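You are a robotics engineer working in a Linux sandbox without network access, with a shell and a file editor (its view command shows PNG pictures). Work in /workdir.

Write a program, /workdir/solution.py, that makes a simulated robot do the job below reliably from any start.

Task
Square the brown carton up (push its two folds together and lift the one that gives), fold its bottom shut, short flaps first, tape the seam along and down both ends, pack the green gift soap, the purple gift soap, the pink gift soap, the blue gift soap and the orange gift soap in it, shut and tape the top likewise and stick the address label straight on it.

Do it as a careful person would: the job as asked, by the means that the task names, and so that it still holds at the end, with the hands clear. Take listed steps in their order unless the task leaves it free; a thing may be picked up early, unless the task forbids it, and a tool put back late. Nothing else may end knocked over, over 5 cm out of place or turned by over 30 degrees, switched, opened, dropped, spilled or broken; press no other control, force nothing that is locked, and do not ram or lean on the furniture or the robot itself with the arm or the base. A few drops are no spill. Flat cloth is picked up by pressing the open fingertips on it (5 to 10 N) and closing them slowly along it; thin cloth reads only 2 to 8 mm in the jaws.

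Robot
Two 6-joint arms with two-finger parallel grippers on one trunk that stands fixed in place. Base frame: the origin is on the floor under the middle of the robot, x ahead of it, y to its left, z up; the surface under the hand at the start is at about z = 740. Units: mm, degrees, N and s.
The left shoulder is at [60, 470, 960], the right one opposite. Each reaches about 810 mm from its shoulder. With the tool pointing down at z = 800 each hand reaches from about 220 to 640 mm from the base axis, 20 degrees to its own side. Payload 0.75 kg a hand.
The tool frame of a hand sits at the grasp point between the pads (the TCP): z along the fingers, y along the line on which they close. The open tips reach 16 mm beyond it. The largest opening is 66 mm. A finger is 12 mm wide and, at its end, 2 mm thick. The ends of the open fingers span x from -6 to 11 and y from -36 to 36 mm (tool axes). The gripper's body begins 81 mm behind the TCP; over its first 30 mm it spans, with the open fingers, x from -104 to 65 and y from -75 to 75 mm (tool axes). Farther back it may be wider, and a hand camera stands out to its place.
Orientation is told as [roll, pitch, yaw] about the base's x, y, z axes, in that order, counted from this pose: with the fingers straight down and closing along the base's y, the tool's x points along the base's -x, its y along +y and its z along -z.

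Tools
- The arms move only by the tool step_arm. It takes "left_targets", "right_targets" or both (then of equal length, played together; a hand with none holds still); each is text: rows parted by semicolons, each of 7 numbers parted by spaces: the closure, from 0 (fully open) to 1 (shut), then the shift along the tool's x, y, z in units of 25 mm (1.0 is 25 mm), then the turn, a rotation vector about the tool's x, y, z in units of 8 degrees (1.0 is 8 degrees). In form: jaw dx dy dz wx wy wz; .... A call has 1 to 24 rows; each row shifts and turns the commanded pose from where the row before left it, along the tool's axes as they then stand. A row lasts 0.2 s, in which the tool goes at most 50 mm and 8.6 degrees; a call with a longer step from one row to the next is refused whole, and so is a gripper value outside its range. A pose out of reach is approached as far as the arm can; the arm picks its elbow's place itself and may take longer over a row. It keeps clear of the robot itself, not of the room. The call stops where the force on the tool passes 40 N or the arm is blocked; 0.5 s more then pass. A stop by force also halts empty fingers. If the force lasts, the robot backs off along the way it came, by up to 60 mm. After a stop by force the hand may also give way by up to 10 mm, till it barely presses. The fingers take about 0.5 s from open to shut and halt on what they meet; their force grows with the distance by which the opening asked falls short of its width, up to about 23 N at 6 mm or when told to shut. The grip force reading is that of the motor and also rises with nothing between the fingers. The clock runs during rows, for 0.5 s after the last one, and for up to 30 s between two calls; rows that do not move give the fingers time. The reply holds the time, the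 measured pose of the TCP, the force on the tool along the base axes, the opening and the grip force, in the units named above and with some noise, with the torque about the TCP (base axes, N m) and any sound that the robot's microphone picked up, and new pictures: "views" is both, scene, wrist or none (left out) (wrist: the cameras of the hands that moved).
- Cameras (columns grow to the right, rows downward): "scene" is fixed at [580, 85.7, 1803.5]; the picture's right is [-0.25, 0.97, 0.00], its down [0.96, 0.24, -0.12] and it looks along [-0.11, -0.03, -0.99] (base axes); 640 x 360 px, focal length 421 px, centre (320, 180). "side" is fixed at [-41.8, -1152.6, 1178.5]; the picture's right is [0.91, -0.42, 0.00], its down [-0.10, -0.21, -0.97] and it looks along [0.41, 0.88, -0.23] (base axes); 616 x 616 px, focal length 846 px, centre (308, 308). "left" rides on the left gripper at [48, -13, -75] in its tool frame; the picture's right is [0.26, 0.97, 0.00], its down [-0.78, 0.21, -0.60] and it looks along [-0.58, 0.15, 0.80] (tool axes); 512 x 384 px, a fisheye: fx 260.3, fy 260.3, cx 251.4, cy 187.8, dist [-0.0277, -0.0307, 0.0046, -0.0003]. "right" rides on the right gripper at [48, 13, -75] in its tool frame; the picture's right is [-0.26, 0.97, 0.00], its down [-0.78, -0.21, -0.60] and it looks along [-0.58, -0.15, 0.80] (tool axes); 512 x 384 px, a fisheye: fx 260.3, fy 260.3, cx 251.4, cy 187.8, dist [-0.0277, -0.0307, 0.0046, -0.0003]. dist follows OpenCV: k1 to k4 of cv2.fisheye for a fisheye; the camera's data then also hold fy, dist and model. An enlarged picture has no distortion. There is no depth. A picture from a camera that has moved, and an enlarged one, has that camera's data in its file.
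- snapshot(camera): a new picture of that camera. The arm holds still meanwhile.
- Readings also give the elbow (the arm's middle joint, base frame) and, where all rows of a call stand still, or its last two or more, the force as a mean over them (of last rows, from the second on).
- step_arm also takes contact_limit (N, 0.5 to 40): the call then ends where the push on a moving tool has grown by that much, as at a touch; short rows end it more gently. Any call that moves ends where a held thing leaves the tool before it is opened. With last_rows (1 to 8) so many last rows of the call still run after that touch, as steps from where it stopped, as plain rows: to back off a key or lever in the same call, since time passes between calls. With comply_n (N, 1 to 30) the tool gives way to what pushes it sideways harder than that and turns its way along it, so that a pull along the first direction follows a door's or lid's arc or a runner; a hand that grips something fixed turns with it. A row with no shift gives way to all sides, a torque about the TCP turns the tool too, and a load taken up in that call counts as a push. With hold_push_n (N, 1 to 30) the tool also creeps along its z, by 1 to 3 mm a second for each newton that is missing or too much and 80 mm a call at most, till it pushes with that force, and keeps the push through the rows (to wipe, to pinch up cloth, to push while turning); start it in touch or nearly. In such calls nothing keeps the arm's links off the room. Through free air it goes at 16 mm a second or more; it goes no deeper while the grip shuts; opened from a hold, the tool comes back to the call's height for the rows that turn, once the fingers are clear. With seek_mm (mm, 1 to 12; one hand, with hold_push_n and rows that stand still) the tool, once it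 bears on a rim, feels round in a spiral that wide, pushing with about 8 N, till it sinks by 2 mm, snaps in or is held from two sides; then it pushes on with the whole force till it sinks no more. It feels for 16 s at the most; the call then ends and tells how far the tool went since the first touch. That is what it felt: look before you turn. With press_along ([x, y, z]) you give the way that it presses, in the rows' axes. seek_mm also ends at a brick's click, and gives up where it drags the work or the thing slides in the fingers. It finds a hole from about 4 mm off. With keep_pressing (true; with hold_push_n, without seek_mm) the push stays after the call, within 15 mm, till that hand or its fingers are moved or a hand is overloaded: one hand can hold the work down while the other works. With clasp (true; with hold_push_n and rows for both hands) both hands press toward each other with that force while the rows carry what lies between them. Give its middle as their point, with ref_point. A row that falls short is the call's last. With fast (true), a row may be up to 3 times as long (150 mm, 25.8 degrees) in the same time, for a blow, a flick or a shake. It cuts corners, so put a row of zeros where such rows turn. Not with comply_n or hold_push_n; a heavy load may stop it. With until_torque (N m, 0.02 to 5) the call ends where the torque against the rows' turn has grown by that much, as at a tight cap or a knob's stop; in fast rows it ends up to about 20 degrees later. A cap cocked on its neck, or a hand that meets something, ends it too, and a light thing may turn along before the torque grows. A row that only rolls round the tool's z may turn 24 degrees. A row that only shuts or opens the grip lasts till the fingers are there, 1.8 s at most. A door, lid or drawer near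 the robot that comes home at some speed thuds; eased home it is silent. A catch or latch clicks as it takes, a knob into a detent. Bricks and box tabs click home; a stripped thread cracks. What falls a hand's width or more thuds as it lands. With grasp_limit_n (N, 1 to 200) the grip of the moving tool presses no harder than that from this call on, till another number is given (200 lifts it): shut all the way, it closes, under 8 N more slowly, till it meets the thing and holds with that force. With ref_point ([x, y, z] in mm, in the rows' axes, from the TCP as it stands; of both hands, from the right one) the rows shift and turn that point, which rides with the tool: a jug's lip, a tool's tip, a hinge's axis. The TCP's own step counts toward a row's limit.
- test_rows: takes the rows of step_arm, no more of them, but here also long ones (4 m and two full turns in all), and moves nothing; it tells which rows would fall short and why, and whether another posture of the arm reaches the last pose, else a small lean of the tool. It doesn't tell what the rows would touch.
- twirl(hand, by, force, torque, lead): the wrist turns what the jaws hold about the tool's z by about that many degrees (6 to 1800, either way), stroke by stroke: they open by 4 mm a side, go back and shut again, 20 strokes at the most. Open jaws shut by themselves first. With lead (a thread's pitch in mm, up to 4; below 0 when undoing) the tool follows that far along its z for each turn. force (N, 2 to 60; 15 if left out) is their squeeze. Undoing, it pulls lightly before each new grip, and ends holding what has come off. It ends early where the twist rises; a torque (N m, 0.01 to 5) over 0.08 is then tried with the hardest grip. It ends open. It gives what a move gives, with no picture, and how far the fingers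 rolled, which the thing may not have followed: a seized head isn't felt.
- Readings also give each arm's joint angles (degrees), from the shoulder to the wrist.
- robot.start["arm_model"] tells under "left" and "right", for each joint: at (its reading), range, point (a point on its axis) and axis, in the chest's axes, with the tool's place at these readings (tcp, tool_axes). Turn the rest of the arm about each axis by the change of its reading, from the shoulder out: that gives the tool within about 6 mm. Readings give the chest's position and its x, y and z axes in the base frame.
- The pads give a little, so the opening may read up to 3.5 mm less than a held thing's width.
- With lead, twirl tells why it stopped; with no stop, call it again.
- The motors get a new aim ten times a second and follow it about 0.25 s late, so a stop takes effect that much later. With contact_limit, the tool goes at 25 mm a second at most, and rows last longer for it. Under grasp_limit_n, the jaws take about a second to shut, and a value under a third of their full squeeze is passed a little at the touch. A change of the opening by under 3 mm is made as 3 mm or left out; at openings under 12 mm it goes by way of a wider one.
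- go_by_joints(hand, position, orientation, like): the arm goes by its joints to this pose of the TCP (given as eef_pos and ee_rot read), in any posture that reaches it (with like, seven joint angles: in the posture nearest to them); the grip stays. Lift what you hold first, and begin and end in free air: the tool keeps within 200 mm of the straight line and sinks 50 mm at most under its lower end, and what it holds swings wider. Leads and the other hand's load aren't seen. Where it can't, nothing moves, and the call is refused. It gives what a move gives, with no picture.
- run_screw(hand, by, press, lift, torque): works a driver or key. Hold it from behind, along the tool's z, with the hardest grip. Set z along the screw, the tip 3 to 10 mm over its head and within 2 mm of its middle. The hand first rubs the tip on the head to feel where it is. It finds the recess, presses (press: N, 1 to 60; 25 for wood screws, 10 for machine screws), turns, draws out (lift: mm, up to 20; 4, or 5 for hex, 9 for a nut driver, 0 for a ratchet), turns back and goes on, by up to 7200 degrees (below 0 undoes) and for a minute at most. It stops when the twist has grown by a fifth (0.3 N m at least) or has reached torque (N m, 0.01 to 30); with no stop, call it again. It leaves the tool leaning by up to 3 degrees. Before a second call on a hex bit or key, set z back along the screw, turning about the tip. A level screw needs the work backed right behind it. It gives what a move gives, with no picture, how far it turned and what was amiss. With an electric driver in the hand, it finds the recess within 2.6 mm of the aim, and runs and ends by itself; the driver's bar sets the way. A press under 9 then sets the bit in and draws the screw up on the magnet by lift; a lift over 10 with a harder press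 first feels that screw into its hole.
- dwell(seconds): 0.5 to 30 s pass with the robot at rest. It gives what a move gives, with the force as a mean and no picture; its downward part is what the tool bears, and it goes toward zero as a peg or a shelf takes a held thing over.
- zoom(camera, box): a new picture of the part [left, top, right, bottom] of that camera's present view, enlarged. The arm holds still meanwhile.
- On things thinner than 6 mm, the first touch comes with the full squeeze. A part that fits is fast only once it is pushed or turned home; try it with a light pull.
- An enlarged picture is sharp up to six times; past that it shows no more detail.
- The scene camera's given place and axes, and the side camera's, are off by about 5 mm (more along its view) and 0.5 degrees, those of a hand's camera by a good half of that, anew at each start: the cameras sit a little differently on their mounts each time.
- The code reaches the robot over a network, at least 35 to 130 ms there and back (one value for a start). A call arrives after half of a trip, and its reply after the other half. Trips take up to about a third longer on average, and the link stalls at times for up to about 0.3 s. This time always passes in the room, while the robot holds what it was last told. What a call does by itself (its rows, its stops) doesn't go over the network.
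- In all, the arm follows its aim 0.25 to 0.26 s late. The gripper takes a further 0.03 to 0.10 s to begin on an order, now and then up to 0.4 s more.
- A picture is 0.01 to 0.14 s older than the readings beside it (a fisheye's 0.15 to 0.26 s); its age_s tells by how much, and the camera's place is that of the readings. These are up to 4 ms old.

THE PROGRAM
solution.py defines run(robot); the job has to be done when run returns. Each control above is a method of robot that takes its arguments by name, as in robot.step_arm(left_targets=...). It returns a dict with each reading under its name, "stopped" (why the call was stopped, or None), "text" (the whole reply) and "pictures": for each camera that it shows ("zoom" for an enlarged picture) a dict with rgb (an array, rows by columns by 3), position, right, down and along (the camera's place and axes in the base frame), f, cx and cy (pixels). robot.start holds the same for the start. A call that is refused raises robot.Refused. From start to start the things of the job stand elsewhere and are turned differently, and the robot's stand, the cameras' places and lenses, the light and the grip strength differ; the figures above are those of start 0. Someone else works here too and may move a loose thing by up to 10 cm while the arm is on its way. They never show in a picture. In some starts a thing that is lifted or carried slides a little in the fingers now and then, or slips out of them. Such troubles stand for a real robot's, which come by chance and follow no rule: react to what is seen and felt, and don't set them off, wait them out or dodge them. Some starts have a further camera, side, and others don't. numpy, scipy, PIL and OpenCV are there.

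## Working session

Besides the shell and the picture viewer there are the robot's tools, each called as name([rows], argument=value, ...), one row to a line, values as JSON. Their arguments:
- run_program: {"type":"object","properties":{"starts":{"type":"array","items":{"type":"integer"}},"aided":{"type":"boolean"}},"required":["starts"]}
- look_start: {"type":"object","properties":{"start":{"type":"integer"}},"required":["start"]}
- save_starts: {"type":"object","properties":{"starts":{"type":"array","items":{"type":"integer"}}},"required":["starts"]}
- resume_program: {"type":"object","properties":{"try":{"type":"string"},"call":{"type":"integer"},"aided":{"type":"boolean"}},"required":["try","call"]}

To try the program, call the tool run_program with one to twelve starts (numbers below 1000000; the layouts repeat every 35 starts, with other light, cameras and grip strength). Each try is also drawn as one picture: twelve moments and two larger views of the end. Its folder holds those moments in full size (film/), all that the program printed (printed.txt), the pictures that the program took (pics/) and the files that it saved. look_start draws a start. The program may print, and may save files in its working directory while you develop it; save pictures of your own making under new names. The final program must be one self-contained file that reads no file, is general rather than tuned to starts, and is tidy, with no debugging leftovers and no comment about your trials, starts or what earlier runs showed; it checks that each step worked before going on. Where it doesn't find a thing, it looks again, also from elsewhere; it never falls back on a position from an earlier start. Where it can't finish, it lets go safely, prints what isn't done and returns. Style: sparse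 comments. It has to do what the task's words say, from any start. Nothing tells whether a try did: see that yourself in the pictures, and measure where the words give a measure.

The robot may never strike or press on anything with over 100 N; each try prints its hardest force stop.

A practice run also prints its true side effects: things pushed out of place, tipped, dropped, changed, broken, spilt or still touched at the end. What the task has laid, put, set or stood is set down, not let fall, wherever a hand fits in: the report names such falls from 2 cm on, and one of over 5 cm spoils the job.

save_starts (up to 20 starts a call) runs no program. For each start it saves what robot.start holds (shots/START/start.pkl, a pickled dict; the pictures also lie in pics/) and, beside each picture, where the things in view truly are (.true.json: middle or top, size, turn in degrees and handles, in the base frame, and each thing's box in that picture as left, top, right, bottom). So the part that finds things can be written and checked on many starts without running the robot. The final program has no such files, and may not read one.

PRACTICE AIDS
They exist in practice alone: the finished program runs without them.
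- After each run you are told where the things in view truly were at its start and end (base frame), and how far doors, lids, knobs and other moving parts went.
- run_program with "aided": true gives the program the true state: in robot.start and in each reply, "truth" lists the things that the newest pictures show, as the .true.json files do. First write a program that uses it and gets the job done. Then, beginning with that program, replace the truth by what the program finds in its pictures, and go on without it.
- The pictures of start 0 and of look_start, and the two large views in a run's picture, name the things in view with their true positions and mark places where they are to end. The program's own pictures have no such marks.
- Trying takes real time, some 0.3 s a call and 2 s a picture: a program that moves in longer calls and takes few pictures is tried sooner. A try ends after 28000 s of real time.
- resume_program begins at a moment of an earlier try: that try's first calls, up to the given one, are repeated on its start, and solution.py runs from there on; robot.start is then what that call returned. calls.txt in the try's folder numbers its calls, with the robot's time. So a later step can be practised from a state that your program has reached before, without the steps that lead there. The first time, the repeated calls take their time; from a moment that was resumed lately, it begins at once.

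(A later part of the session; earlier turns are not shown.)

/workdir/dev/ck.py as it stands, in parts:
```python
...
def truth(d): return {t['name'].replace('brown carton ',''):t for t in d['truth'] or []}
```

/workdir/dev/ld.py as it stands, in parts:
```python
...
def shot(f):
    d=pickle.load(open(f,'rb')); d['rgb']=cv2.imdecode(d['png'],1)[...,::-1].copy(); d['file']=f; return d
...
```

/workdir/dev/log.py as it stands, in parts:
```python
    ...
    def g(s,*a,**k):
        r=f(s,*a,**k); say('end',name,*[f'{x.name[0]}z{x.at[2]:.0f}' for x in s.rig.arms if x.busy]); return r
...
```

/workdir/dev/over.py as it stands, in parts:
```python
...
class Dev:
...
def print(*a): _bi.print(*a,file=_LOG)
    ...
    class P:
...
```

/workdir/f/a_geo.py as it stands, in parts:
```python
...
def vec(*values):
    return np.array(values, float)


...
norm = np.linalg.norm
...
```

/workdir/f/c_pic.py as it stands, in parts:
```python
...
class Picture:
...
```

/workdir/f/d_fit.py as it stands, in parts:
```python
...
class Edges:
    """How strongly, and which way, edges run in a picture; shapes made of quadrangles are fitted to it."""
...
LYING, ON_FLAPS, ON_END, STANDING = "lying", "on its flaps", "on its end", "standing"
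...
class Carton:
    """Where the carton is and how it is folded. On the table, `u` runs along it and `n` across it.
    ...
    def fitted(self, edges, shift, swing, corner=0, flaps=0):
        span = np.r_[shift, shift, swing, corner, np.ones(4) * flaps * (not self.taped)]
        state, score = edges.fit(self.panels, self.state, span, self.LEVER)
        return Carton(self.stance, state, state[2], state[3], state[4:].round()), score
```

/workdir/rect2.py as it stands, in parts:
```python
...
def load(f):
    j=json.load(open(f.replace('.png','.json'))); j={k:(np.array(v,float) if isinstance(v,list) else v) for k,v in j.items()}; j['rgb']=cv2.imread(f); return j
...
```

```bash
cd /workdir && cat f/a_geo.py f/c_pic.py f/d_fit.py f/e_see.py
```

```text
"""Square up a flat carton, shut and tape its bottom, pack five soaps, shut and tape its top, label it.

Units are mm, degrees, N and s. Places are those that the scene camera sees; each arm is tied to them
by showing that camera its fingertips.
"""
import re
from contextlib import suppress
from itertools import product, zip_longest
from typing import NamedTuple

import cv2
import numpy as np
from scipy.optimize import least_squares, linear_sum_assignment
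from scipy.spatial.transform import Rotation


class Trouble(Exception):
    """A step did not go as planned."""


# ---------------------------------------------------------------------------------------- geometry

def vec(*values):
    return np.array(values, float)


ZERO, UP = vec(0, 0, 0), vec(0, 0, 1)
TABLE = 740
FINGERS_DOWN = np.diag([-1.0, 1.0, -1.0])
norm = np.linalg.norm


def sin(angle):
    return np.sin(np.radians(angle))


def cos(angle):
    return np.cos(np.radians(angle))


def tan(angle):
    return np.tan(np.radians(angle))


def atan(y, x):
    return np.degrees(np.arctan2(y, x))


def acos(value):
    return np.degrees(np.arccos(np.clip(value, -1, 1)))


def wrap(angle, period=360):
    return (angle + period / 2) % period - period / 2


def unit(vector):
    return vector / norm(vector)


def bearing(vector):
    return atan(vector[1], vector[0])


def heading(angle):
    return vec(cos(angle), sin(angle), 0)


def level(point, z):
    return vec(point[0], point[1], z)


def rot_y(angle):
    c, s = cos(angle), sin(angle)
    return np.array([[c, 0, s], [0, 1, 0], [-s, 0, c]])


def rot_z(angle):
    c, s = cos(angle), sin(angle)
    return np.array([[c, -s, 0], [s, c, 0], [0, 0, 1]])


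def turn(axis, angle=1):
    return Rotation.from_rotvec(np.radians(axis * angle)).as_matrix()


def turn_between(first, second):
    return np.degrees(Rotation.from_matrix(first.T @ second).as_rotvec())


def aim(azimuth, dip, roll=0):
    """Tool axes with the fingers pointing toward `azimuth` and `dip` degrees below level."""
    return rot_z(azimuth) @ rot_y(90 + dip) @ rot_z(roll)


def frame(fingers, closing):
    z = unit(fingers)
    y = unit(closing - z * (closing @ z))
    return np.column_stack([np.cross(y, z), y, z])


class Thing(NamedTuple):
    """Something that lies level, and the bearing of its length."""
    middle: np.ndarray
    angle: float

    def at(self, along, across, up=0):
        return self.middle + rot_z(self.angle) @ vec(along, across, up)

    def carrying(self, pose, goal):
        """Where a pose gets to that rides along as the thing is moved to `goal`."""
        twist = rot_z(wrap(goal.angle - self.angle, 180))
        return pose._replace(at=goal.middle + twist @ (pose.at - self.middle), rot=twist @ pose.rot)

    def ahead(self, points):
        return (points - self.middle) @ heading(self.angle)


class To(NamedTuple):
    """A waypoint of a hand's working point; what is None stays as it is."""
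    at: np.ndarray = None
    rot: np.ndarray = None
    jaw: float = None
    push: np.ndarray = None

    def by(self, shift):
        return self._replace(at=self.at + shift)

    def pushing(self, force):
        return self._replace(push=force)

    def shut(self, jaw=1):
        return self._replace(jaw=jaw)

    def then(self, way):
        return To(*(old if new is None else new for old, new in zip(self, way)))

    def toward(self, end, part):
        return To(self.at + (end.at - self.at) * part, self.rot @ turn(turn_between(self.rot, end.rot), part),
                  end.jaw, self.push + (end.push - self.push) * part)


# ---------------------------------------------------------------------------------------- pictures

class Picture:
    def __init__(self, data, error=np.zeros(6)):
        self.rgb = np.asarray(data["rgb"])
        self.place = vec(*data["position"]) + error[:3]
        self.axes = np.array([data[name] for name in ("right", "down", "along")], float) @ turn(error[3:]).T
        self.focal, self.centre = data["f"], vec(data["cx"], data["cy"])

    def pixel(self, points):
        local = (points - self.place) @ self.axes.T
        return self.centre + self.focal * local[..., :2] / np.maximum(local[..., 2:], 1)

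    def scale(self, point):
        """Pixels to the millimetre."""
        return self.focal / ((point - self.place) @ self.axes[2])

    def point(self, pixels, z):
        rays = (pixels - self.centre) / self.focal @ self.axes[:2] + self.axes[2]
        return self.place + rays * (z - self.place[2]) / rays[..., 2:]

    def colours(self, points):
        return cv2.remap(self.rgb, np.float32(self.pixel(points)), None, cv2.INTER_LINEAR,
                         borderMode=cv2.BORDER_REPLICATE).astype(np.float32)


def grid(centre, angle, half_length, half_width, step):
    """Level points round `centre`: rows follow each other along `angle`, columns to the left of it."""
    along, across = (np.arange(-half, half + step / 2, step)[:, None] for half in (half_length, half_width))
    return centre + (along * heading(angle))[:, None] + across * heading(angle + 90)


def polygon(corners, shape):
    mask = np.zeros(shape, np.uint8)
    cv2.fillConvexPoly(mask, cv2.convexHull(np.round(corners * 16).astype(np.int32)), 255, cv2.LINE_AA, 4)
    return mask.astype(np.float32) / 255


class Eye:
    """The scene camera. It is tied to the arms by the fingertips that it has seen."""

    SPREAD = np.r_[[6] * 3, [.5] * 3, [1.3, .4, .4, 3, 1.7, 3] * 2]
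    SHOWN = ((67, 51, 69, -72, 81, 73), (76, 47, 87, -99, 52, 85), (61, 42, 98, 26, -32, 27),
             (41, 58, 64, -102, -71, 18), (29, 35, 101, -81, -53, 47))

    def __init__(self, rig):
        self.rig, self.error = rig, np.zeros(6)
        self.whole = rig.robot.start["pictures"]["scene"]
        self.sights = []

    def overview(self):
        return Picture(self.rig.call("snapshot", camera="scene")["pictures"]["scene"], self.error)

    def zoom(self, point, span):
        whole = Picture(self.whole, self.error)
        size = vec(*whole.rgb.shape[1::-1])
        half = size / 2 * min(span * whole.scale(point) / size[1], 1)
        middle = np.clip(whole.pixel(point), half, size - half)
        box = [int(value) for value in (*middle - half, *middle + half)]
        return self.rig.call("zoom", camera="scene", box=box)["pictures"]["zoom"]

    def close_up(self, point, span):
        return Picture(self.zoom(point, span), self.error)

    def glance(self, arm):
        """A picture of what lies before a hand's fingers."""
        data = self.rig.call("zoom", camera=arm.name, box=[56, 0, 456, 300])["pictures"]["zoom"]
        (tcp, rot, _), (read_tcp, read_rot, _) = arm.forward(arm.q), arm.forward(arm.q - arm.zero)
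        place, twist = vec(*data["position"]), rot @ read_rot.T
        return Picture(data, np.r_[tcp + twist @ (place - read_tcp) - place, turn_between(np.eye(3), twist)])

    def from_hand(self, point):
        arm = min(self.rig.arms, key=lambda arm: norm(point - arm.shoulder) + 1000 * arm.busy)
        rot = aim(bearing(point - arm.shoulder), 86)
        arm.empty()
        arm.travel(To(point + rot @ vec(130, 0, -160), rot, 0))
        arm.grip(0, rows=1)
        picture = self.glance(arm)
        self.rig.tuck(arm)
        return picture

    def find(self, name, finder, point, span):
        """What `finder` makes of a picture of a place; failing that, of a wider one, then of one from a hand."""
        for view in (lambda: self.close_up(point, span), lambda: self.close_up(point, 1.5 * span),
                     lambda: self.from_hand(point)):
            found = finder(view())
            if found:
                return found
        raise Trouble(f"{name} was not found")

    def survey(self):
        def tied(arm):
            return sum(sight[0] is arm for sight in self.sights) >= 3

        for arm in self.rig.arms:
            for q in () if tied(arm) else self.SHOWN:
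                self.show(arm, q)
            self.rig.tuck(arm)
            if not tied(arm):
                raise Trouble(f"the scene camera did not see the {arm.name} fingers")

    def show(self, arm, q):
        arm.row = arm.row._replace(jaw=0)
        arm.glide(arm.route(vec(*q)))
        arm.grip(0, rows=1)
        data = self.zoom(arm.at, 190)
        pixels = find_fingertips(Picture(data, self.error), *arm.forward(arm.q)[:2])
        if pixels is not None:
            self.sights.append((arm, arm.q, data, pixels))
            self.refit()

    def refit(self):
        def misfit(errors):
            self.error, self.rig.left.zero, self.rig.right.zero = np.split(errors * self.SPREAD, 3)
            misses = []
            for arm, q, data, pixels in self.sights:
                tcp, rot, _ = arm.forward(q)
                picture = Picture(data, self.error)
                first, second = (picture.pixel(tcp + OPEN_TIPS @ rot.T) - pixels) / picture.scale(tcp)
                misses += [*(first + second) / 2, *(first - second)]
            return np.r_[errors, 2.5 * np.arcsinh(np.array(misses) / 2.5)]

        misfit(least_squares(misfit, np.zeros(18)).x)


OPEN_TIPS = np.array([(2.7, -34, 13.3), (2.7, 34, 13.3)])


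def find_fingertips(picture, tcp, rot):
    """The pixels of the open fingers' two tips, dark against wood or card."""
    scale = picture.scale(tcp)
    half, span, play = (int(mm * scale) for mm in (30, 45, 4))
    warmth = picture.rgb @ np.float32([1, 0, -.8])
    places, matches = picture.pixel(tcp + OPEN_TIPS @ rot.T), []
    for side, tip, place in zip((-1, 1), OPEN_TIPS, places):
        def finger(length, grow):
            sections = ((grow, 5, -1, 1), (-length, 5 + .35 * length, .07 * length - 1, .48 * length + 1))
            corners = [(a * (x + grow), side * y, z) for z, x, inside, outside in sections
                       for a in (-1, 1) for y in (inside - grow, outside + grow)]
            return polygon(picture.pixel(tcp + (tip + corners) @ rot.T) - place + half, (2 * half + 1,) * 2)

        inner, outer = finger(16, 0), finger(16, 3) * (1 - finger(40, 0))
        patch = cv2.getRectSubPix(warmth, (2 * (half + span) + 1,) * 2, tuple(place))
        low, high = np.percentile(patch, [3, 80])
        behind = np.clip((patch - low) / (high - low) * 4 - 1.5, 0, 1).astype(np.float32)
        matches.append(cv2.matchTemplate(behind, outer / outer.sum() - inner / inner.sum(), cv2.TM_CCORR))
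    both = sum(cv2.dilate(match, np.ones((2 * play + 1,) * 2)) for match in matches)
    near = polygon(cv2.minMaxLoc(both)[3] + (play + 1) * vec((-1, -1), (-1, 1), (1, -1), (1, 1)), both.shape)
    peaks = [cv2.minMaxLoc(match * near) for match in matches]
    if min(peak[1] for peak in peaks) > .55:
        return places + np.array([peak[3] for peak in peaks]) - span


# --------------------------------------------------------------------------- shapes seen in pictures

class Edges:
    """How strongly, and which way, edges run in a picture; shapes made of quadrangles are fitted to it."""

    def __init__(self, picture, near):
        self.picture, self.scale = picture, picture.scale(near)
        tones = np.log(cv2.GaussianBlur(picture.rgb.astype(np.float32), (0, 0), max(.7 * self.scale, .7)) + 12)
        tones += 1.5 * (tones - tones.mean(axis=2, keepdims=True))
        down, right = np.gradient(tones, axis=(0, 1))
        strength = (right ** 2 + down ** 2).sum(axis=2)
        field = np.dstack([(down ** 2 - right ** 2).sum(axis=2), -2 * (right * down).sum(axis=2)])
        self.field = field / (strength + 8 * np.median(strength))[..., None]

    def visible(self, quads):
        """Sample places on the edges that nothing hides: the corners between which they lie, and where."""
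        corners = quads.reshape(-1, 3)
        ends = np.roll(np.arange(len(corners)).reshape(-1, 4), -1, axis=1).ravel()
        counts = (norm(corners[ends] - corners, axis=1) / 8).astype(int) + 1
        first = np.repeat(np.arange(len(corners)), counts)
        part = np.concatenate([(np.arange(count) + .5) / count for count in counts])[:, None]
        points = corners[first] + (corners[ends[first]] - corners[first]) * part
        rays = self.picture.place - points
        rays /= norm(rays, axis=1, keepdims=True)
        seen = ~np.tril(norm(points[:, None] - points, axis=2) < 3.5, -1).any(axis=1)
        for origin, one, _, other in quads:
            sides = np.broadcast_to(np.column_stack([one - origin, other - origin]), (len(points), 3, 2))
            hit = np.linalg.solve(np.dstack([sides, 1e-6 - rays]), (points - origin)[..., None])[..., 0]
            seen &= (np.abs(hit[:, :2] - .5).max(axis=1) > .495) | (hit[:, 2] < 2.5)
        return first[seen], ends[first][seen], part[seen]

    def scores(self, quads, samples, field):
        first, second, part = samples
        pixels = self.picture.pixel(quads.reshape(len(quads), -1, 3)).astype(np.float32)
        x, y = (pixels[:, second] - pixels[:, first]).transpose(2, 0, 1)
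        found = cv2.remap(field, pixels[:, first] + np.dstack([x, y]) * part.astype(np.float32), None, cv2.INTER_LINEAR)
        return ((x * x - y * y) * found[..., 0] + 2 * x * y * found[..., 1]) / (x * x + y * y + 4)

    def fit(self, shape, guess, span, lever):
        """The state within `span` of `guess` in which `shape` fits best, and how well (up to 1).

        `lever` tells how many millimetres the edges move for each unit of the state.
        """
        random = np.random.default_rng(0)
        count = int(np.clip(np.prod(np.maximum(span * lever / 2.5, 1)[:4]), 300, 40000))
        states, best = guess + span * random.uniform(-1, 1, (count, len(guess))), guess
        for blur in (5, 4, 3, 3, 2, 2, 1.5, 1.5, 1, 1, 1, 1):
            samples = self.visible(shape(best[None])[0])
            field = cv2.GaussianBlur(self.field, (0, 0), blur * self.scale)
            scores = np.concatenate([self.scores(shape(some), samples, field).mean(axis=1)
                                     for some in np.array_split(states, len(states) // 300)])
            order = np.argsort(-scores * (1 - .1 * (((states - guess) / (span + 1e-6)) ** 2).mean(axis=1)))
            elite, best = states[order[:10 + int(10 * blur)]], states[order[:4]].mean(axis=0)
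            best = best if blur < 2 else elite[0]
            steps = random.normal(size=(500, len(guess))) * random.uniform(0, blur, (500, 1)) / lever
            states = np.vstack([elite, np.clip(np.resize(elite, steps.shape) + steps, guess - span, guess + span)])
        return best, scores[order[0]]


def placed(points, states):
    """Points of a shape in the base frame, for states that begin with x, y and a turn."""
    x, y, angle = states[:, :3, None, None].transpose(1, 0, 2, 3)
    along, across, z = np.moveaxis(points, -1, 0)
    return np.stack([x + along * cos(angle) - across * sin(angle), y + along * sin(angle) + across * cos(angle),
                     z + 0 * x], axis=-1)


def prism(outline, bottom, top):
    return [[(*a, bottom), (*b, bottom), (*b, top), (*a, top)] for a, b in zip(outline, np.roll(outline, -1, axis=0))]


def block(length, width, bottom, top):
    """The shape of a block's top and sides; with no height, of a sheet."""
    ring = np.array([(-1, -1), (1, -1), (1, 1), (-1, 1)]) * vec(length, width) / 2
    quads = [[(*corner, top) for corner in ring]] + (prism(ring, bottom, top) if top > bottom else [])
    return lambda states: placed(np.array(quads), states)


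def drooping_label(z):
    """The shape of the label when one end is held at this height."""
    corners = np.array([[(-57, -38, z), (53, -38, z - 26), (53, 38, z - 30), (-57, 38, z - 3)]])
    return lambda states: placed(corners, states)


LYING, ON_FLAPS, ON_END, STANDING = "lying", "on its flaps", "on its end", "standing"
LONG, SHORT, DEEP, FLAP, TAPE = 111.5, 76.5, 48, 75, 48


class Carton:
    """Where the carton is and how it is folded. On the table, `u` runs along it and `n` across it.

    Its state is x, y, the bearing of n, the angle between its walls, and how far the upper flaps at
    +u, -u, +n and -n are folded in. A lying carton is placed by the middle of its lowest wall.
    """

    LEVER = vec(1, 1, 2, 1.8, 1, 1, 1, 1)

    def __init__(self, stance, place, angle, corner=90, flaps=(0, 0, 0, 0)):
        self.stance, self.angle, self.corner, self.flaps = stance, angle, corner, vec(*flaps)
        self.state = vec(place[0], place[1], angle, corner, *flaps)
        self.taped = all(self.flaps == 90)
        self.n, self.u = heading(angle), heading(angle + 90)
        self.height = {LYING: 0, ON_FLAPS: 2 * DEEP + FLAP - 2, ON_END: 2 * LONG, STANDING: 2 * DEEP - 1}[stance]
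        self.top = level(place, TABLE + self.height)
        self.corners = self.panels(self.state[None]).reshape(-1, 3)
        self.middle = self.corners.reshape(4, 12, 3)[:, :4].mean(axis=(0, 1))

    def at(self, along, across, up):
        return self.top + self.u * along + self.n * across + UP * up

    def moved(self, place, angle):
        return Carton(self.stance, place, angle, self.corner, self.flaps)

    def is_near(self, other):
        return norm(self.top - other.top) < 22 and abs(self.angle - other.angle) < 10

    def folded(self, *flaps):
        return Carton(self.stance, self.top, self.angle, self.corner, flaps)

    def panels(self, states):
        count, quads = len(states), []
        lower = np.full(count, 0 if self.stance in (LYING, ON_FLAPS) else 90)
        for upper, (out, depth, half, hinge) in zip(states[:, 4:].T, (
                (vec(1, 0, 0), LONG, SHORT, DEEP - 5), (vec(-1, 0, 0), LONG, SHORT, DEEP - 5),
                (vec(0, 1, 0), SHORT, LONG, DEEP - 1), (vec(0, -1, 0), SHORT, LONG, DEEP - 1))):
            side, foot = np.cross(UP, out), np.tile(out * (depth - 1), (count, 1))
            quads.append([foot + side * a * (half - 1) + UP * b * hinge for a, b in ((-1, -1), (1, -1), (1, 1), (-1, 1))])
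            for way, angle in ((UP, upper[:, None]), (-UP, lower[:, None])):
                bare = FLAP - TAPE / 2 * (self.taped and half == LONG and way is UP)
                root, flap = foot + way * hinge, bare * (way * cos(angle) - out * sin(angle))
                quads.append([root + side * a * (half - 4) + b * flap for a, b in ((-1, 0), (1, 0), (1, 1), (-1, 1))])
        u, n, h = np.array(quads).transpose(3, 2, 0, 1)
        corner = states[:, 3, None, None]
        if self.stance == LYING:
            n = n + SHORT - 1
            points = h, u - n * cos(corner), TABLE + 3 + n * sin(corner) + np.minimum(n, 4) * cos(corner)
        elif self.stance == ON_END:
            points = n, -h, TABLE + LONG + u
        else:
            points = n * sin(corner), u - n * cos(corner), self.top[2] - DEEP + 1 + h
        return placed(np.stack(points, axis=-1), states)

    def tumbled(self, place, rot, gap):
        """A function that takes a pose along as the carton is turned by `rot` and held `gap` above `place`."""
        middle = level(place, TABLE + gap - ((self.corners - self.middle) @ rot.T)[:, 2].min())
        return lambda pose: pose._replace(at=middle + rot @ (pose.at - self.middle), rot=rot @ pose.rot)

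    def roof(self, points, clearance=35):
        """How high a hand must stay over these places."""
        local, corners = ((p - self.top) @ np.array([self.u, self.n]).T for p in (points, self.corners))
        outside = np.maximum(corners.min(axis=0) - local, local - corners.max(axis=0)).max(axis=1)
        return np.where(outside < clearance, self.corners[:, 2].max() + .63 * clearance, 0)

    def fitted(self, edges, shift, swing, corner=0, flaps=0):
        span = np.r_[shift, shift, swing, corner, np.ones(4) * flaps * (not self.taped)]
        state, score = edges.fit(self.panels, self.state, span, self.LEVER)
        return Carton(self.stance, state, state[2], state[3], state[4:].round()), score


# ------------------------------------------------------------------------------ things on the table

LABEL_TOP, HANDLE_HEIGHT, HUB_TOP, SOAP_TOP = 824, 778, 807, 779
WRAPPERS = {"green": 85, "purple": 295, "pink": 345, "blue": 220, "orange": 22}


def mean_over(image, step, angle, along, across):
    """At each cell of a grid, the image's mean over a turned rectangle that is given from that cell."""
    half = int(norm([np.abs(along).max(), np.abs(across).max()]) / step) + 1
    corners = np.array([rot_z(angle) @ vec(a, b, 0) for a in along for b in across])[:, 1::-1]
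    kernel = polygon(corners / step + half, (2 * half + 1,) * 2)
    return cv2.filter2D(image, -1, kernel / kernel.sum())


def lighter_than_around(image, step, angle, parts, length, width):
    around = [mean_over(image, step, angle, along, across) for s in (-1, 1) for along, across in (
        (s * vec(length / 2 + 3, length / 2 + 10), vec(-.4, .4) * width),
        (vec(-.45, .45) * length, s * vec(width / 2 + 3, width / 2 + 10)))]
    inside = [mean_over(image, step, angle, vec(*part), vec(-.4, .4) * width) for part in parts]
    return np.min(inside, axis=0) - np.mean(around, axis=0) - np.std(around, axis=0)


SOAP = block(77, 49, SOAP_TOP - 28, SOAP_TOP - 1)
HANDLE = block(129, 21, HANDLE_HEIGHT - 15, HANDLE_HEIGHT + 15)


def refined(picture, thing, shape, shift=8, swing=10, least=.25):
    guess = vec(*thing.middle[:2], thing.angle)
    state, score = Edges(picture, thing.middle).fit(shape, guess, vec(shift, shift, swing), vec(1, 1, .7))
    return Thing(level(state, thing.middle[2]), state[2]) if score > least else None


def find_label(picture, near, span, angle=0):
    """The white label, within `span` of a place and with its length within 20 degrees of `angle`."""
    points, angles = grid(near, 0, span + 80, span + 80, 3), angle + np.arange(-20, 21, 5)
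    white = np.log(picture.colours(points)[..., 2] + 30)
    contrast = np.array([lighter_than_around(white, 3, a, ((-50, 0), (0, 50)), 114, 76) for a in angles])
    contrast[:, norm(points - near, axis=2) > span] = 0
    which, *cell = np.unravel_index(contrast.argmax(), contrast.shape)
    if contrast.max() > .15:
        return refined(picture, Thing(points[tuple(cell)], angles[which]), block(114, 76, near[2], near[2]))


def find_gun(picture, near):
    """The lying tape gun: the middle of its red handle, and the way from there along it to the roller."""
    points = grid(level(near, HANDLE_HEIGHT), 0, 280, 200, 2)
    red, green, blue = picture.colours(points).transpose(2, 0, 1)
    mask = ((green < .6 * red) & (green - blue < .22 * (red - blue)) & (red > 35)).astype(np.uint8)
    mask = cv2.morphologyEx(cv2.morphologyEx(mask, cv2.MORPH_CLOSE, np.ones((2, 2))), cv2.MORPH_OPEN, np.ones((3, 3)))
    handles, hubs = [], []
    for contour in cv2.findContours(mask, cv2.RETR_EXTERNAL, cv2.CHAIN_APPROX_SIMPLE)[0]:
        (column, row), sides, _ = cv2.minAreaRect(contour)
        middle, (width, length) = points[0, 0] + 2 * vec(row, column, 0), 2 * np.sort(sides)
        if 105 < length < 165 and 14 < width < 52:
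            handles.append(middle)
        elif 58 < width and length < 88:
            hubs.append(picture.point(picture.pixel(middle), HUB_TOP))
    for handle, hub in product(handles, hubs):
        if 108 < norm((hub - handle)[:2]) < 145:
            gun = Thing(handle, bearing(hub - handle) - atan(29, 122))
            return refined(picture, gun, HANDLE, 6, 2)


def find_soaps(picture, near, span):
    """Soaps, by their two bare ends, which are lighter than what lies round them."""
    points, angles = grid(level(near, SOAP_TOP), 0, span, span, 3), np.arange(0, 180, 7.5)
    light = np.log(picture.colours(points)[..., 1] + 20)
    contrast = np.array([lighter_than_around(light, 3, a, ((-36, -26), (26, 36)), 78, 50) for a in angles])
    soaps = []
    while contrast.max() > .15:
        which, *cell = np.unravel_index(contrast.argmax(), contrast.shape)
        soap = Thing(points[tuple(cell)], angles[which])
        contrast[:, norm(points - soap.middle, axis=2) < 50] = 0
        soaps.append(refined(picture, soap, SOAP, least=.42))
    return [soap for soap in soaps if soap]


def likeness(picture, soap):
    """How much of each wrapper's hue the soap's band shows; glare makes all of them small."""
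    rgb = picture.colours(grid(soap.middle, soap.angle, 19, 20, 2))
    hue, saturation, _ = cv2.cvtColor(rgb, cv2.COLOR_RGB2HSV).reshape(-1, 3).T
    return np.array([np.mean(saturation * np.exp(-(wrap(hue - other) / 30) ** 2)) for other in WRAPPERS.values()])


def taped_part(picture, carton):
    """How much of the seam is covered by the tape, which is more orange or shinier than the card beside it."""
    tones = np.log(picture.colours(grid(carton.top, carton.angle + 90, 100, 60, 2)) + 10)
    contrasts = [np.median(half[:, 21:30], axis=1) - np.median(half[:, :13], axis=1) for half in (tones, tones[:, ::-1])]
    return np.mean(norm(contrasts, axis=2).max(axis=0) > .11)


def find_bounds(picture, carton):
    """How far ahead the table begins, and the foot of the card that stands behind the carton."""
    middle = level(vec(470, carton.at(-75, 0, 0)[1]), TABLE)
    points = grid(middle, 0, 300, 420, 2)
    red, _, blue = cv2.blur(picture.colours(points), (7, 3)).transpose(2, 0, 1)
    x, on_carton = points[:, 0, 0], norm(points - carton.top, axis=2) < 80
    warm = red - blue > .72 * np.median((red - blue)[on_carton])
    grey = 1 - blue / (red + 1) < .72 * np.median((1 - blue / (red + 1))[on_carton])
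    grey &= (x > carton.top[0] + 60)[:, None]
    grey[-1] = True
    foot, beside = x[grey.argmax(axis=0)][130:-130], points[0, 130:-130, 1] - middle[1]
    lines = np.array(list(product(x, np.arange(-15, 16))))
    near = np.maximum(4 - np.abs(lines[:, :1] - tan(lines[:, 1:]) * beside - foot), 0)
    ahead, angle = lines[(near * (foot < x[-1])).sum(axis=1).argmax()]
    return np.median(x[warm.argmax(axis=0)]), Thing(vec(ahead, middle[1], TABLE), angle)
```

```bash
cd /workdir && cat dev/ed.py; cat mk3.sh; cat dev/tl.sh; dev/tl.sh 130 59 0 40 | cut -c1-220
```

```text
import os; os.chdir('/workdir')
def sub(f,a,b,n=1):
    if '/' not in f: f=[ 'f/'+x for x in sorted(os.listdir('f')) if x.startswith(f) and x.endswith('.py')][0]
    s=open(f).read(); assert s.count(a)>=1,(f,a)
    assert n!=1 or s.count(a)==1,('many',f,a)
    open(f,'w').write(s.replace(a,b))
def cut(f,a,b,new):
    "replace from a up to (not including) b"
    f=[ 'f/'+x for x in sorted(os.listdir('f')) if x.startswith(f) and x.endswith('.py')][0]
    s=open(f).read(); i=s.index(a); j=s.index(b,i+1) if b else len(s); open(f,'w').write(s[:i]+new+s[j:])
#!/bin/bash
# mk3.sh 'args of drive'
cd /workdir; cat f/*.py dev/over.py dev/log.py $2 > solution.py; printf "\ndef run(robot): drive(robot,$1)\n" >> solution.py; python3 -m py_compile solution.py
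#!/bin/bash
# tl.sh run start from-step [lines] : compact log
grep -A${4:-400} "== $3 " /workdir/runs/$1_start$2/log.txt | grep -v "stops so far" | sed 's/np.float64//g; s/array//g; s/\. / /g; s/\.\]/]/g; s/\[ */[/g; s/  */ /g; s/gun goal/G/; s/NOTE heard://; s/ lean / /; s/ swing / /; s/ read / /; s/out of reach, approached as far as the arm can//' | cut -c1-150
#0 == 0 find the things t0 real0
#43 label (([-74., 22]), (-2.9))
#52 TROUBLE the carton was not found ['survey:1236', 'look:1964', 'look:1223', 'find:650'] l[225 667 1112] gap66.0 r[344 -552 1342] gap66.0
#58 label (([-74., 22]), (-2.9))
#65 TROUBLE the carton was not found ['survey:1236', 'look:1964', 'look:1223', 'find:650'] l[227 669 1112] gap66.0 r[346 -552 1342] gap66.0
#71 label (([-74., 22]), (-2.9))
#78 TROUBLE the carton was not found ['survey:1236', 'look:1964', 'look:1223', 'find:650'] l[225 667 1111] gap66.0 r[345 -555 1344] gap66.0
#84 label (([-74., 22]), (-2.9))
#91 TROUBLE the carton was not found ['survey:1236', 'look:1964', 'look:1223', 'find:650'] l[225 671 1112] gap66.0 r[344 -555 1345] gap66.0
#93 FAILED Trouble('the carton was not found') ['attempt:1191', 'told:2038', 'survey:1236', 'look:1964', 'look:1223']
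```

```bash
cd /workdir && ls runs/130_start59 runs/130_start59/pics | head -60; cat dev/show.py; cat dev/ck.py; cat dev/log.py | head -120
```

```text
runs/130_start59:
calls.txt
ck0.pkl
film
film.png
log.txt
pics
printed.txt
shot
solution.py

runs/130_start59/pics:
000_left.json
000_left.png
000_right.json
000_right.png
000_scene.json
000_scene.png
000_side.json
000_side.png
010_zoom.json
010_zoom.png
014_zoom.json
014_zoom.png
020_zoom.json
020_zoom.png
024_zoom.json
024_zoom.png
028_zoom.json
028_zoom.png
035_zoom.json
035_zoom.png
039_zoom.json
039_zoom.png
045_zoom.json
045_zoom.png
049_zoom.json
049_zoom.png
053_zoom.json
053_zoom.png
056_zoom.json
056_zoom.png
057_zoom.json
057_zoom.png
058_zoom.json
058_zoom.png
059_zoom.json
059_zoom.png
066_zoom.json
066_zoom.png
075_zoom.json
075_zoom.png
076_zoom.json
076_zoom.png
077_zoom.json
077_zoom.png
078_zoom.json
078_zoom.png
083_zoom.json
083_zoom.png
"show.py cols scale run:start:n,n,n ..."
from ld import *
cols,sc=int(sys.argv[1]),float(sys.argv[2]); ims=[]
for a in sys.argv[3:]:
    r,s,ns=a.split(':'); D=glob.glob(f'/workdir/runs/{r}_start{s}')[0]; have=sorted(int(f[-8:-4]) for f in glob.glob(D+'/shot/*.pkl'))
    for n in ns.split(','):
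        for k in ([h for h in have if int(n.split('-')[0])<=h<=int(n.split('-')[1])] if '-' in n else [min(have,key=lambda h:abs(h-int(n)))]):
            d=shot(f'{D}/shot/{k:04d}.pkl'); im=d['rgb']; f=sc*640/im.shape[1] if im.shape[1]>im.shape[0] else sc*480/im.shape[0]; im=cv2.resize(im,None,fx=f,fy=f,interpolation=cv2.INTER_AREA); cv2.putText(im,f'{s}#{k}',(4,16),0,.55,(255,255,0),2); ims.append(im)
sheet(ims,cols)
from ld import *
import os
G=code(*sorted(f for f in os.listdir('/workdir/f') if f.endswith('.py'))); globals().update(G)
class U(pickle.Unpickler):
    def persistent_load(s,i): return None if i=='robot' else G[i]
def ck(run,i): return U(open(f'/workdir/runs/{run}/ck{i}.pkl','rb')).load()
def hand_picture(job,d):
    arm=getattr(job,d['camera']); z=arm.zero; arm.zero=0*z; s=arm.side
    import json
    ax=np.array([d[k] for k in('right','down','along')],float)
    return ax
def truth(d): return {t['name'].replace('brown carton ',''):t for t in d['truth'] or []}

# ---- development logging
import io as _io, sys as _sys
def fresh(k,age=1): t=Dev.truth.get(k); return t if t and Dev.n-t['n']<age else None
def true_middle():
    for a,b in (('brown carton','back wall'),('left wall','right wall')):
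        if fresh(a,4) and fresh(b,4):
            p,q=vec(*Dev.truth[a]['centre']),vec(*Dev.truth[b]['centre']); return (p+q)/2,p-q,a[0]
    return None,None,None
def hinges():
    K=('right wall','right bottom flap','left bottom flap','front bottom flap','back bottom flap','right top flap','left top flap','front top flap','back top flap')
    v=[f"{Dev.truth[k]['now']:.0f}" if fresh(k,4) else '?' for k in K]; return f"w{v[0]} b[{' '.join(v[1:5])}] t[{' '.join(v[5:])}]"
def say(*a): print(f'#{Dev.n}',*a)
_look=Job.look
def look(s,*expected,**k):
    Dev.tag='look '+Dev.step; e=expected[0] if expected else s.carton; Dev.meta=dict(stance=e.stance,state=e.state,freedom=k,error=s.eye.error)
    c=_look(s,*expected,**k); m,d,w=true_middle(); Dev.meta=None; Dev.tag=Dev.step; err=''
    if m is not None:
        Dev.off=m-c.middle; err=f'true-est {Dev.off}'
        if abs(d[2])<20 and norm(d)>100 and c.stance!=LYING: err+=f' {wrap(bearing(d)-c.angle,90):.0f}'
    say('look',c.stance[:6],c.state.round().astype(int),'moved',(c.state-e.state)[:3].round().astype(int),err,hinges()); return c
Job.look=look
def peek(job,point,span):
    "a picture for me only"
    side=job.rig.robot_pictures.get('side')
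    if side is None: return job.eye.zoom(point,span)
    p=Picture(side); h=min(span*p.scale(point)/2,308); m=np.clip(p.pixel(point),h,616-h); job.rig.call('zoom',camera='side',box=[int(v) for v in (*m-h,*m+h)])
def true_gun(arm):
    g=fresh('red tape gun')
    if not g: return None,None
    hp=vec(*g['handles'][0]); d=vec(*g['centre'])-hp; G0=arm.rot@Dev.held.axes
    def f(r):
        G=turn(r)@G0; return np.r_[G@vec(93.5,17.5,0)-d,2*(acos(G[2,2])-g['tilt']),.03*r]
    G=turn(least_squares(f,ZERO+.01).x)@G0
    return hp+G@vec(232.5,-33,0),G
_move=Arm.move
def move(s,*w,**k):
    _move(s,*w,**k)
    if Dev.zs is not None: Dev.zs.append('%.1f/%.0f'%(s.at[2]-740,Dev.r[s.name+'_force'][2]))
    if _sys._getframe(1).f_code.co_name=='lift_fold' and k.get('speed')==40: Dev.lift.append('%.0f/%.1f/%.0f,%.0f'%(s.rig.left.force[2],s.rig.left.at[2]-740,s.lag[1],s.lag[2]))
    if Dev.gun and norm(s.tip)>100:
        j=Dev.job; b=j.carton; peek(j,s.at+UP*40,380); X,G=true_gun(s); f=lambda v:vec(v@b.u,v@b.n,v[2])
        say('gun goal',f(s.goal.at-b.top).round(),'read',f(s.at-b.top).round(),'F%.0f g%.1f'%(norm(s.row.push),s.gap),*(() if X is None else ('true',f(X-Dev.off*vec(1,1,0)-b.top).round(),'tool',((X-Dev.off*vec(1,1,0)-s.at)@s.rot).round(),'tilt %.0f lean %.0f swing %.0f'%(atan(-f(G[:,0])[0],-G[2,0]),acos(G[2,2])-90,wrap(bearing(G[:,2])-b.angle+180)))))
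Arm.move=move
_feel=Arm.feel
def feel(s,*a,**k):
    Dev.zs=[]
    try: x=_feel(s,*a,**k); return x
    finally: say('felt',s.name,' '.join(Dev.zs)); Dev.zs=None
Dev.zs=None
Arm.feel=feel
_grip=Arm.grip
def grip(s,jaw,*a,**k):
    _grip(s,jaw,*a,**k)
    if jaw==1: say('gap',s.gap,'N',Dev.r[s.name+'_finger_force'],'lag',s.lag)
Arm.grip=grip
_follow=Rig.follow
def follow(s,ways,**k):
    n=Dev.n; _follow(s,ways,**k); b=s.carton; f=lambda v:vec(v@b.u,v@b.n,v[2]).round()
    if Dev.peek: peek(Dev.job,b.top+UP*30,420)
    say('followed',Dev.n-n,*[f'{a.name[0]} at {f(a.at-b.top)} lag {f(a.lag)} push {f(a.row.push)}' for a in ways],*([hinges()] if Dev.peek else []))
Rig.follow=follow
def traced(name):
    f=getattr(Job,name)
    def g(s,*a,**k):
        r=f(s,*a,**k); say('end',name,*[f'{x.name[0]}z{x.at[2]:.0f}' for x in s.rig.arms if x.busy]); return r
    setattr(Job,name,g)
for _n in 'pin hold_shut take_gun put_gun'.split(): traced(_n)
class _P(_pk.Pickler):
    def persistent_id(s,o):
        if o is Dev.robot: return 'robot'
        if isinstance(o,type) and globals().get(o.__name__) is o and o.__module__==Job.__module__: return o.__name__
class _U(_pk.Unpickler):
    def persistent_load(s,i): return Dev.robot if i=='robot' else globals()[i]
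Dev.after=lambda i,job:None; Dev.start=int(_os.getcwd().split('_start')[1]); Dev.peek=False; Dev.step=''; Dev.gun=False; Dev.off=ZERO
def drive(robot,resume=None,last=99,peeks=False):
    "resume=(run folder, step index)"
    Dev.robot=robot; first=0; Dev.troubles=0; Dev.tb=Dev.t=robot.start['time_s']; Dev.peek=peeks
    if resume:
        import glob
        first=resume[1]; Dev.n,Dev.off,job=_U(open(glob.glob(f"/workdir/runs/{resume[0]}_start{_os.getcwd().split('_start')[1]}/ck{first}.pkl")[0],'rb')).load()
        for a in job.rig.arms: a.read(robot.start)
        job.carton=job.rig.carton
    else:
        job=Job(robot); job.rig.robot_pictures=robot.start['pictures']
    Dev.job=job
    for i,(name,step) in list(enumerate(job.steps()))[first:last+1]:
        _P(open(f'ck{i}.pkl','wb')).dump((Dev.n,Dev.off,job)); Dev.step=Dev.tag=name; say('==',i,name,f't{Dev.t:.0f} real{_tm.time()-Dev.t0:.0f}')
        def told():
            if Dev.t-Dev.tb>2700 or Dev.troubles>6: raise RuntimeError('cap')
            try: return step()
            except Trouble as e:
                Dev.troubles+=1; say('TROUBLE',str(e)[:150],[f'{f.name}:{f.lineno}' for f in _tb.extract_tb(e.__traceback__)[1:5]],*[f'{a.name[0]}{a.at.round()} gap{a.gap}' for a in job.rig.arms])
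                try: peek(job,job.carton.middle,600); job.eye.overview(); say(hinges())
                except Exception: pass
                raise
        try: job.attempt(told)
        except Exception as e:
            say('FAILED',repr(e),[f'{f.name}:{f.lineno}' for f in _tb.extract_tb(e.__traceback__)[1:6]])
            try: peek(job,job.carton.middle,600); job.eye.overview(); say(hinges())
            except Exception: pass
            return
        Dev.after(i,job)
        if i==0: say('zero',job.left.zero,job.right.zero,'bounds',round(job.edge),round(job.right_bound),round(job.left_bound),job.rig.card,'n',len(job.eye.sights))
    say('DONE',f't{Dev.t:.0f} real{_tm.time()-Dev.t0:.0f}')


_refined=refined
def refined(picture,thing,shape,*a,**k):
    r=_refined(picture,thing,shape,*a,**k)
    if picture.place[2]<1300 and len(a)==2 and a[0]>10: say('glance',None if r is None else ((r.middle-thing.middle)[:2].round(),round(r.angle-thing.angle)))
    return r
_tp=taped_part
def taped_part(*a): r=_tp(*a); say('taped %.2f'%r); return r
_rt=Job.run_tape
def run_tape(s,gun,ends): _rt(s,gun,ends); say('ends',ends)
Job.run_tape=run_tape
_fl=find_label
def find_label(picture,near,*a):
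    r=_fl(picture,near,*a); say('label',r and ((r.middle-near)[:2].round(),round(r.angle-(a[1] if len(a)>1 else 0),1))); return r
```

```bash
cd /workdir/dev && python3 show.py 2 1 130:59:43-52 && ls ../runs/130_start59/shot | head -40 | tr '\n' ' '
```

```text
0008.pkl 0011.pkl 0016.pkl 0019.pkl 0022.pkl 0027.pkl 0030.pkl 0035.pkl 0038.pkl 0041.pkl 0043.pkl 0044.pkl 0045.pkl 0046.pkl 0051.pkl 0058.pkl 0059.pkl 0060.pkl 0061.pkl 0064.pkl 0071.pkl 0072.pkl 0073.pkl 0074.pkl 0077.pkl 0084.pkl 0085.pkl 0086.pkl 0087.pkl 0090.pkl 
```

View /workdir/v/a.png

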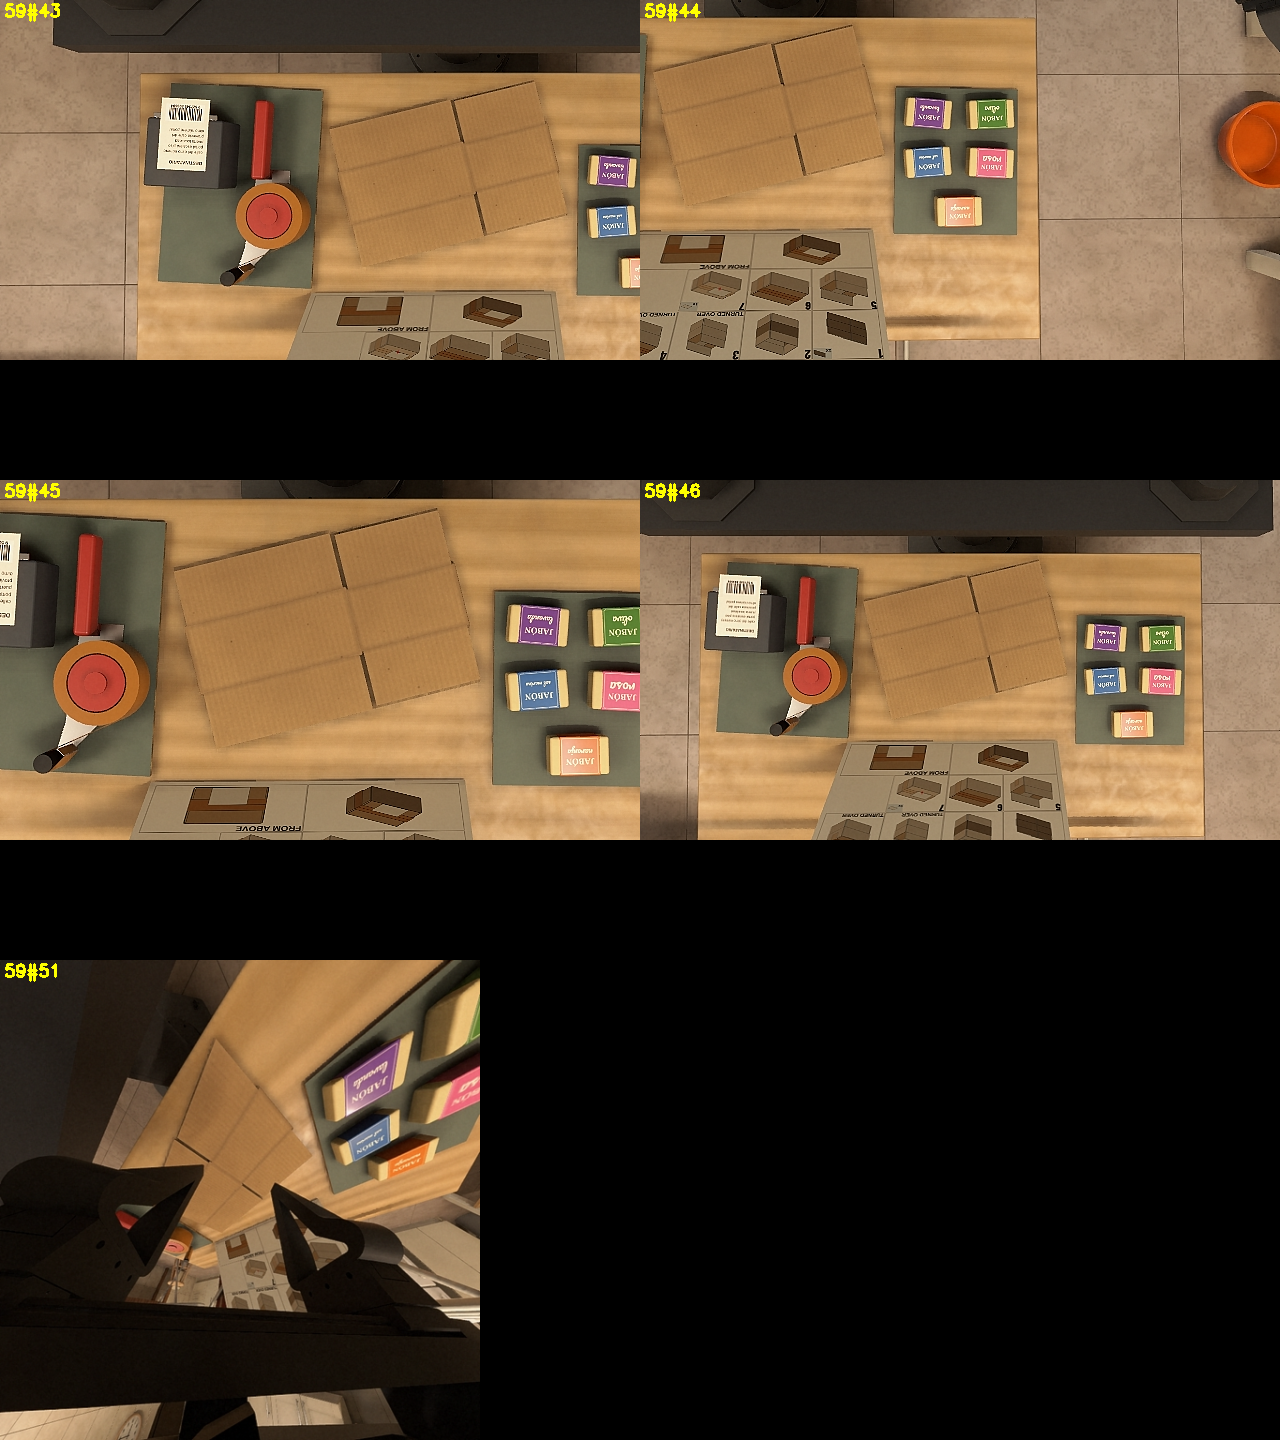

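```bash
cd /workdir/dev && cat ld.py; cat > t_59.py <<'E'
from ck import *
import time
for n in (45,46,60,61):
    d=shot(f'/workdir/runs/130_start59/shot/{n:04d}.pkl')
    print({k:v for k,v in d.items() if k in('meta','tag')})
    m=d['meta']; p=Picture(d,m['error']); g=Carton(m['stance'],m['state'],m['state'][2],m['state'][3])
    e=Edges(p,g.middle)
    t0=time.time(); mv,s=g.fitted(e,130,35); print(mv.state.round(),s,time.time()-t0)
    T=truth(d); print(T['brown carton']['centre'],T['brown carton'].get('turn'))
    tr=Carton(LYING,vec(*T['brown carton']['centre']),14,2); c,s=tr.fitted(e,10,5); print('true',c.state.round(),s)
E
python3 t_59.py
```

```text
import sys,glob,pickle,numpy as np,cv2
def code(*names):
    G={}
    exec(compile(''.join(open('/workdir/f/'+n).read() for n in names),'sol','exec'),G); return G
def shot(f):
    d=pickle.load(open(f,'rb')); d['rgb']=cv2.imdecode(d['png'],1)[...,::-1].copy(); d['file']=f; return d
def sheet(ims,cols,out='/workdir/v/a.png'):
    h=max(i.shape[0] for i in ims); w=max(i.shape[1] for i in ims); ims=[cv2.copyMakeBorder(i,0,h-i.shape[0],0,w-i.shape[1],0) for i in ims]
    while len(ims)%cols: ims.append(ims[0]*0)
    cv2.imwrite(out,np.vstack([np.hstack(ims[i:i+cols]) for i in range(0,len(ims),cols)])[...,::-1])
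np.set_printoptions(precision=1,suppress=True,linewidth=170)
def old(run,n):
    import json
    f=f'/workdir/runs/{run}_start20/pics/{n:03d}_zoom'; d=json.load(open(f+'.json')); d['rgb']=cv2.imread(f+'.png')[...,::-1].copy(); return d
def draw(G,pic,quads,im=None,col=(0,255,255),txt=None):
    im=pic.rgb.copy() if im is None else im; E=G['Edges'].__new__(G['Edges']); E.picture=pic
    a,b,t=E.visible(quads); c=quads.reshape(-1,3)
    for p in pic.pixel(c[a]+(c[b]-c[a])*t): cv2.circle(im,(int(round(p[0])),int(round(p[1]))),1,col,-1)
    if txt: cv2.putText(im,txt,(102,16),0,.55,(255,255,0),2)
    return im
def overviews():
    import json
    O={}
    for s in (30,5,13,22):
        f=f'/workdir/runs/104_start{s}/pics/'; n=sorted(glob.glob(f+'*scene.png'))[1][:-4]; d=json.load(open(n+'.json')); d['rgb']=cv2.imread(n+'.png')[...,::-1].copy(); O[s]=d
    for r in sorted(glob.glob('/workdir/runs/1*_start*')):
        for f in sorted(glob.glob(r+'/shot/000*.pkl')):
            d=shot(f)
            if d['camera']=='scene' and d['f']<500: O[int(r.split('start')[1])]=d; break
    return O
import pathlib; pathlib.Path('/workdir/v/a.png').unlink(missing_ok=True)
{'tag': 'look find the things', 'meta': {'stance': 'lying', 'state': array([420. ,  84.8,   0. ,   2. ,   0. ,   0. ,   0. ,   0. ]), 'freedom': {}, 'error': array([-1.8,  0. , -1.4,  0. ,  0.6,  0.2])}}
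[357.  91.  14.   2.   0.   0.   0.   0.] 0.32752874 0.9688332080841064
[362.0, 90.0, 742.0] None
true [357.  91.  14.   2.   0.   0.   0.   0.] 0.32754588
{'tag': 'look find the things', 'meta': {'stance': 'lying', 'state': array([420. ,  84.8,   0. ,   2. ,   0. ,   0. ,   0. ,   0. ]), 'freedom': {}, 'error': array([-1.8,  0. , -1.4,  0. ,  0.6,  0.2])}}
[357.  91.  14.   2.   0.   0.   0.   0.] 0.3293495 0.9490997791290283
[362.0, 90.0, 742.0] None
true [357.  91.  14.   2.   0.   0.   0.   0.] 0.32936847
{'tag': 'look find the things', 'meta': {'stance': 'lying', 'state': array([420. ,  84.8,   0. ,   2. ,   0. ,   0. ,   0. ,   0. ]), 'freedom': {}, 'error': array([-1.8,  0. , -1.4,  0. ,  0.6,  0.2])}}
[357.  91.  14.   2.   0.   0.   0.   0.] 0.33179623 0.94842529296875
[362.0, 90.0, 742.0] None
true [357.  91.  14.   2.   0.   0.   0.   0.] 0.33173862
{'tag': 'look find the things', 'meta': {'stance': 'lying', 'state': array([420. ,  84.8,   0. ,   2. ,   0. ,   0. ,   0. ,   0. ]), 'freedom': {}, 'error': array([-1.8,  0. , -1.4,  0. ,  0.6,  0.2])}}
[357.  91.  14.   2.   0.   0.   0.   0.] 0.32151842 0.9489924907684326
[362.0, 90.0, 742.0] None
true [357.  91.  14.   2.   0.   0.   0.   0.] 0.32152975
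```

```bash
cd /workdir/dev && nproc && cat > t_59b.py <<'E'
from ck import *
from multiprocessing import Pool
def one(r):
    for f in sorted(glob.glob(r+'/shot/00[3-6]*.pkl')):
        d=pickle.load(open(f,'rb'))
        if d.get('tag')=='look find the things' and d.get('meta'):
            d=shot(f); m=d['meta']; p=Picture(d,m['error']); T=truth(d)
            if 'brown carton' not in T: return
            g=Carton(LYING,m['state'],0,2); e=Edges(p,g.middle); mv,s=g.fitted(e,130,35)
            err=norm(mv.top[:2]-T['brown carton']['centre'][:2])
            wrong=max(Carton(LYING,mv.top+vec(*o,0),mv.angle,2).fitted(e,25,15)[1] for o in ((45,0),(-45,0),(0,45),(0,-45),(80,0),(-80,0),(60,60),(-60,-60)))
            return round(float(s),2),round(float(wrong),2),round(err),r.split('/')[-1]
with Pool(8) as P: R=[x for x in P.map(one,sorted(glob.glob('/workdir/runs/1[1-3]*_start*'))) if x]
print(len(R)); 
for x in sorted(R)[:14]: print(x)
print(np.percentile([x[0] for x in R],[10,50,90]), max(x[2] for x in R))
E
OMP_NUM_THREADS=1 python3 t_59b.py
```

```text
2
77
(0.33, 0.21, 5, '130_start59')
(0.33, 0.21, 6, '111_start59')
(0.33, 0.24, 4, '126_start35')
(0.34, 0.24, 4, '124_start35')
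(0.35, 0.19, 5, '124_start66')
(0.36, 0.21, 5, '128_start49')
(0.36, 0.22, 5, '119_start68')
(0.36, 0.22, 5, '120_start68')
(0.36, 0.22, 6, '114_start68')
(0.36, 0.22, 6, '115_start68')
(0.37, 0.2, 4, '130_start65')
(0.37, 0.22, 6, '113_start68')
(0.37, 0.24, 0, '128_start56')
(0.37, 0.27, 5, '124_start60')
[0.4 0.4 0.5] 11
```

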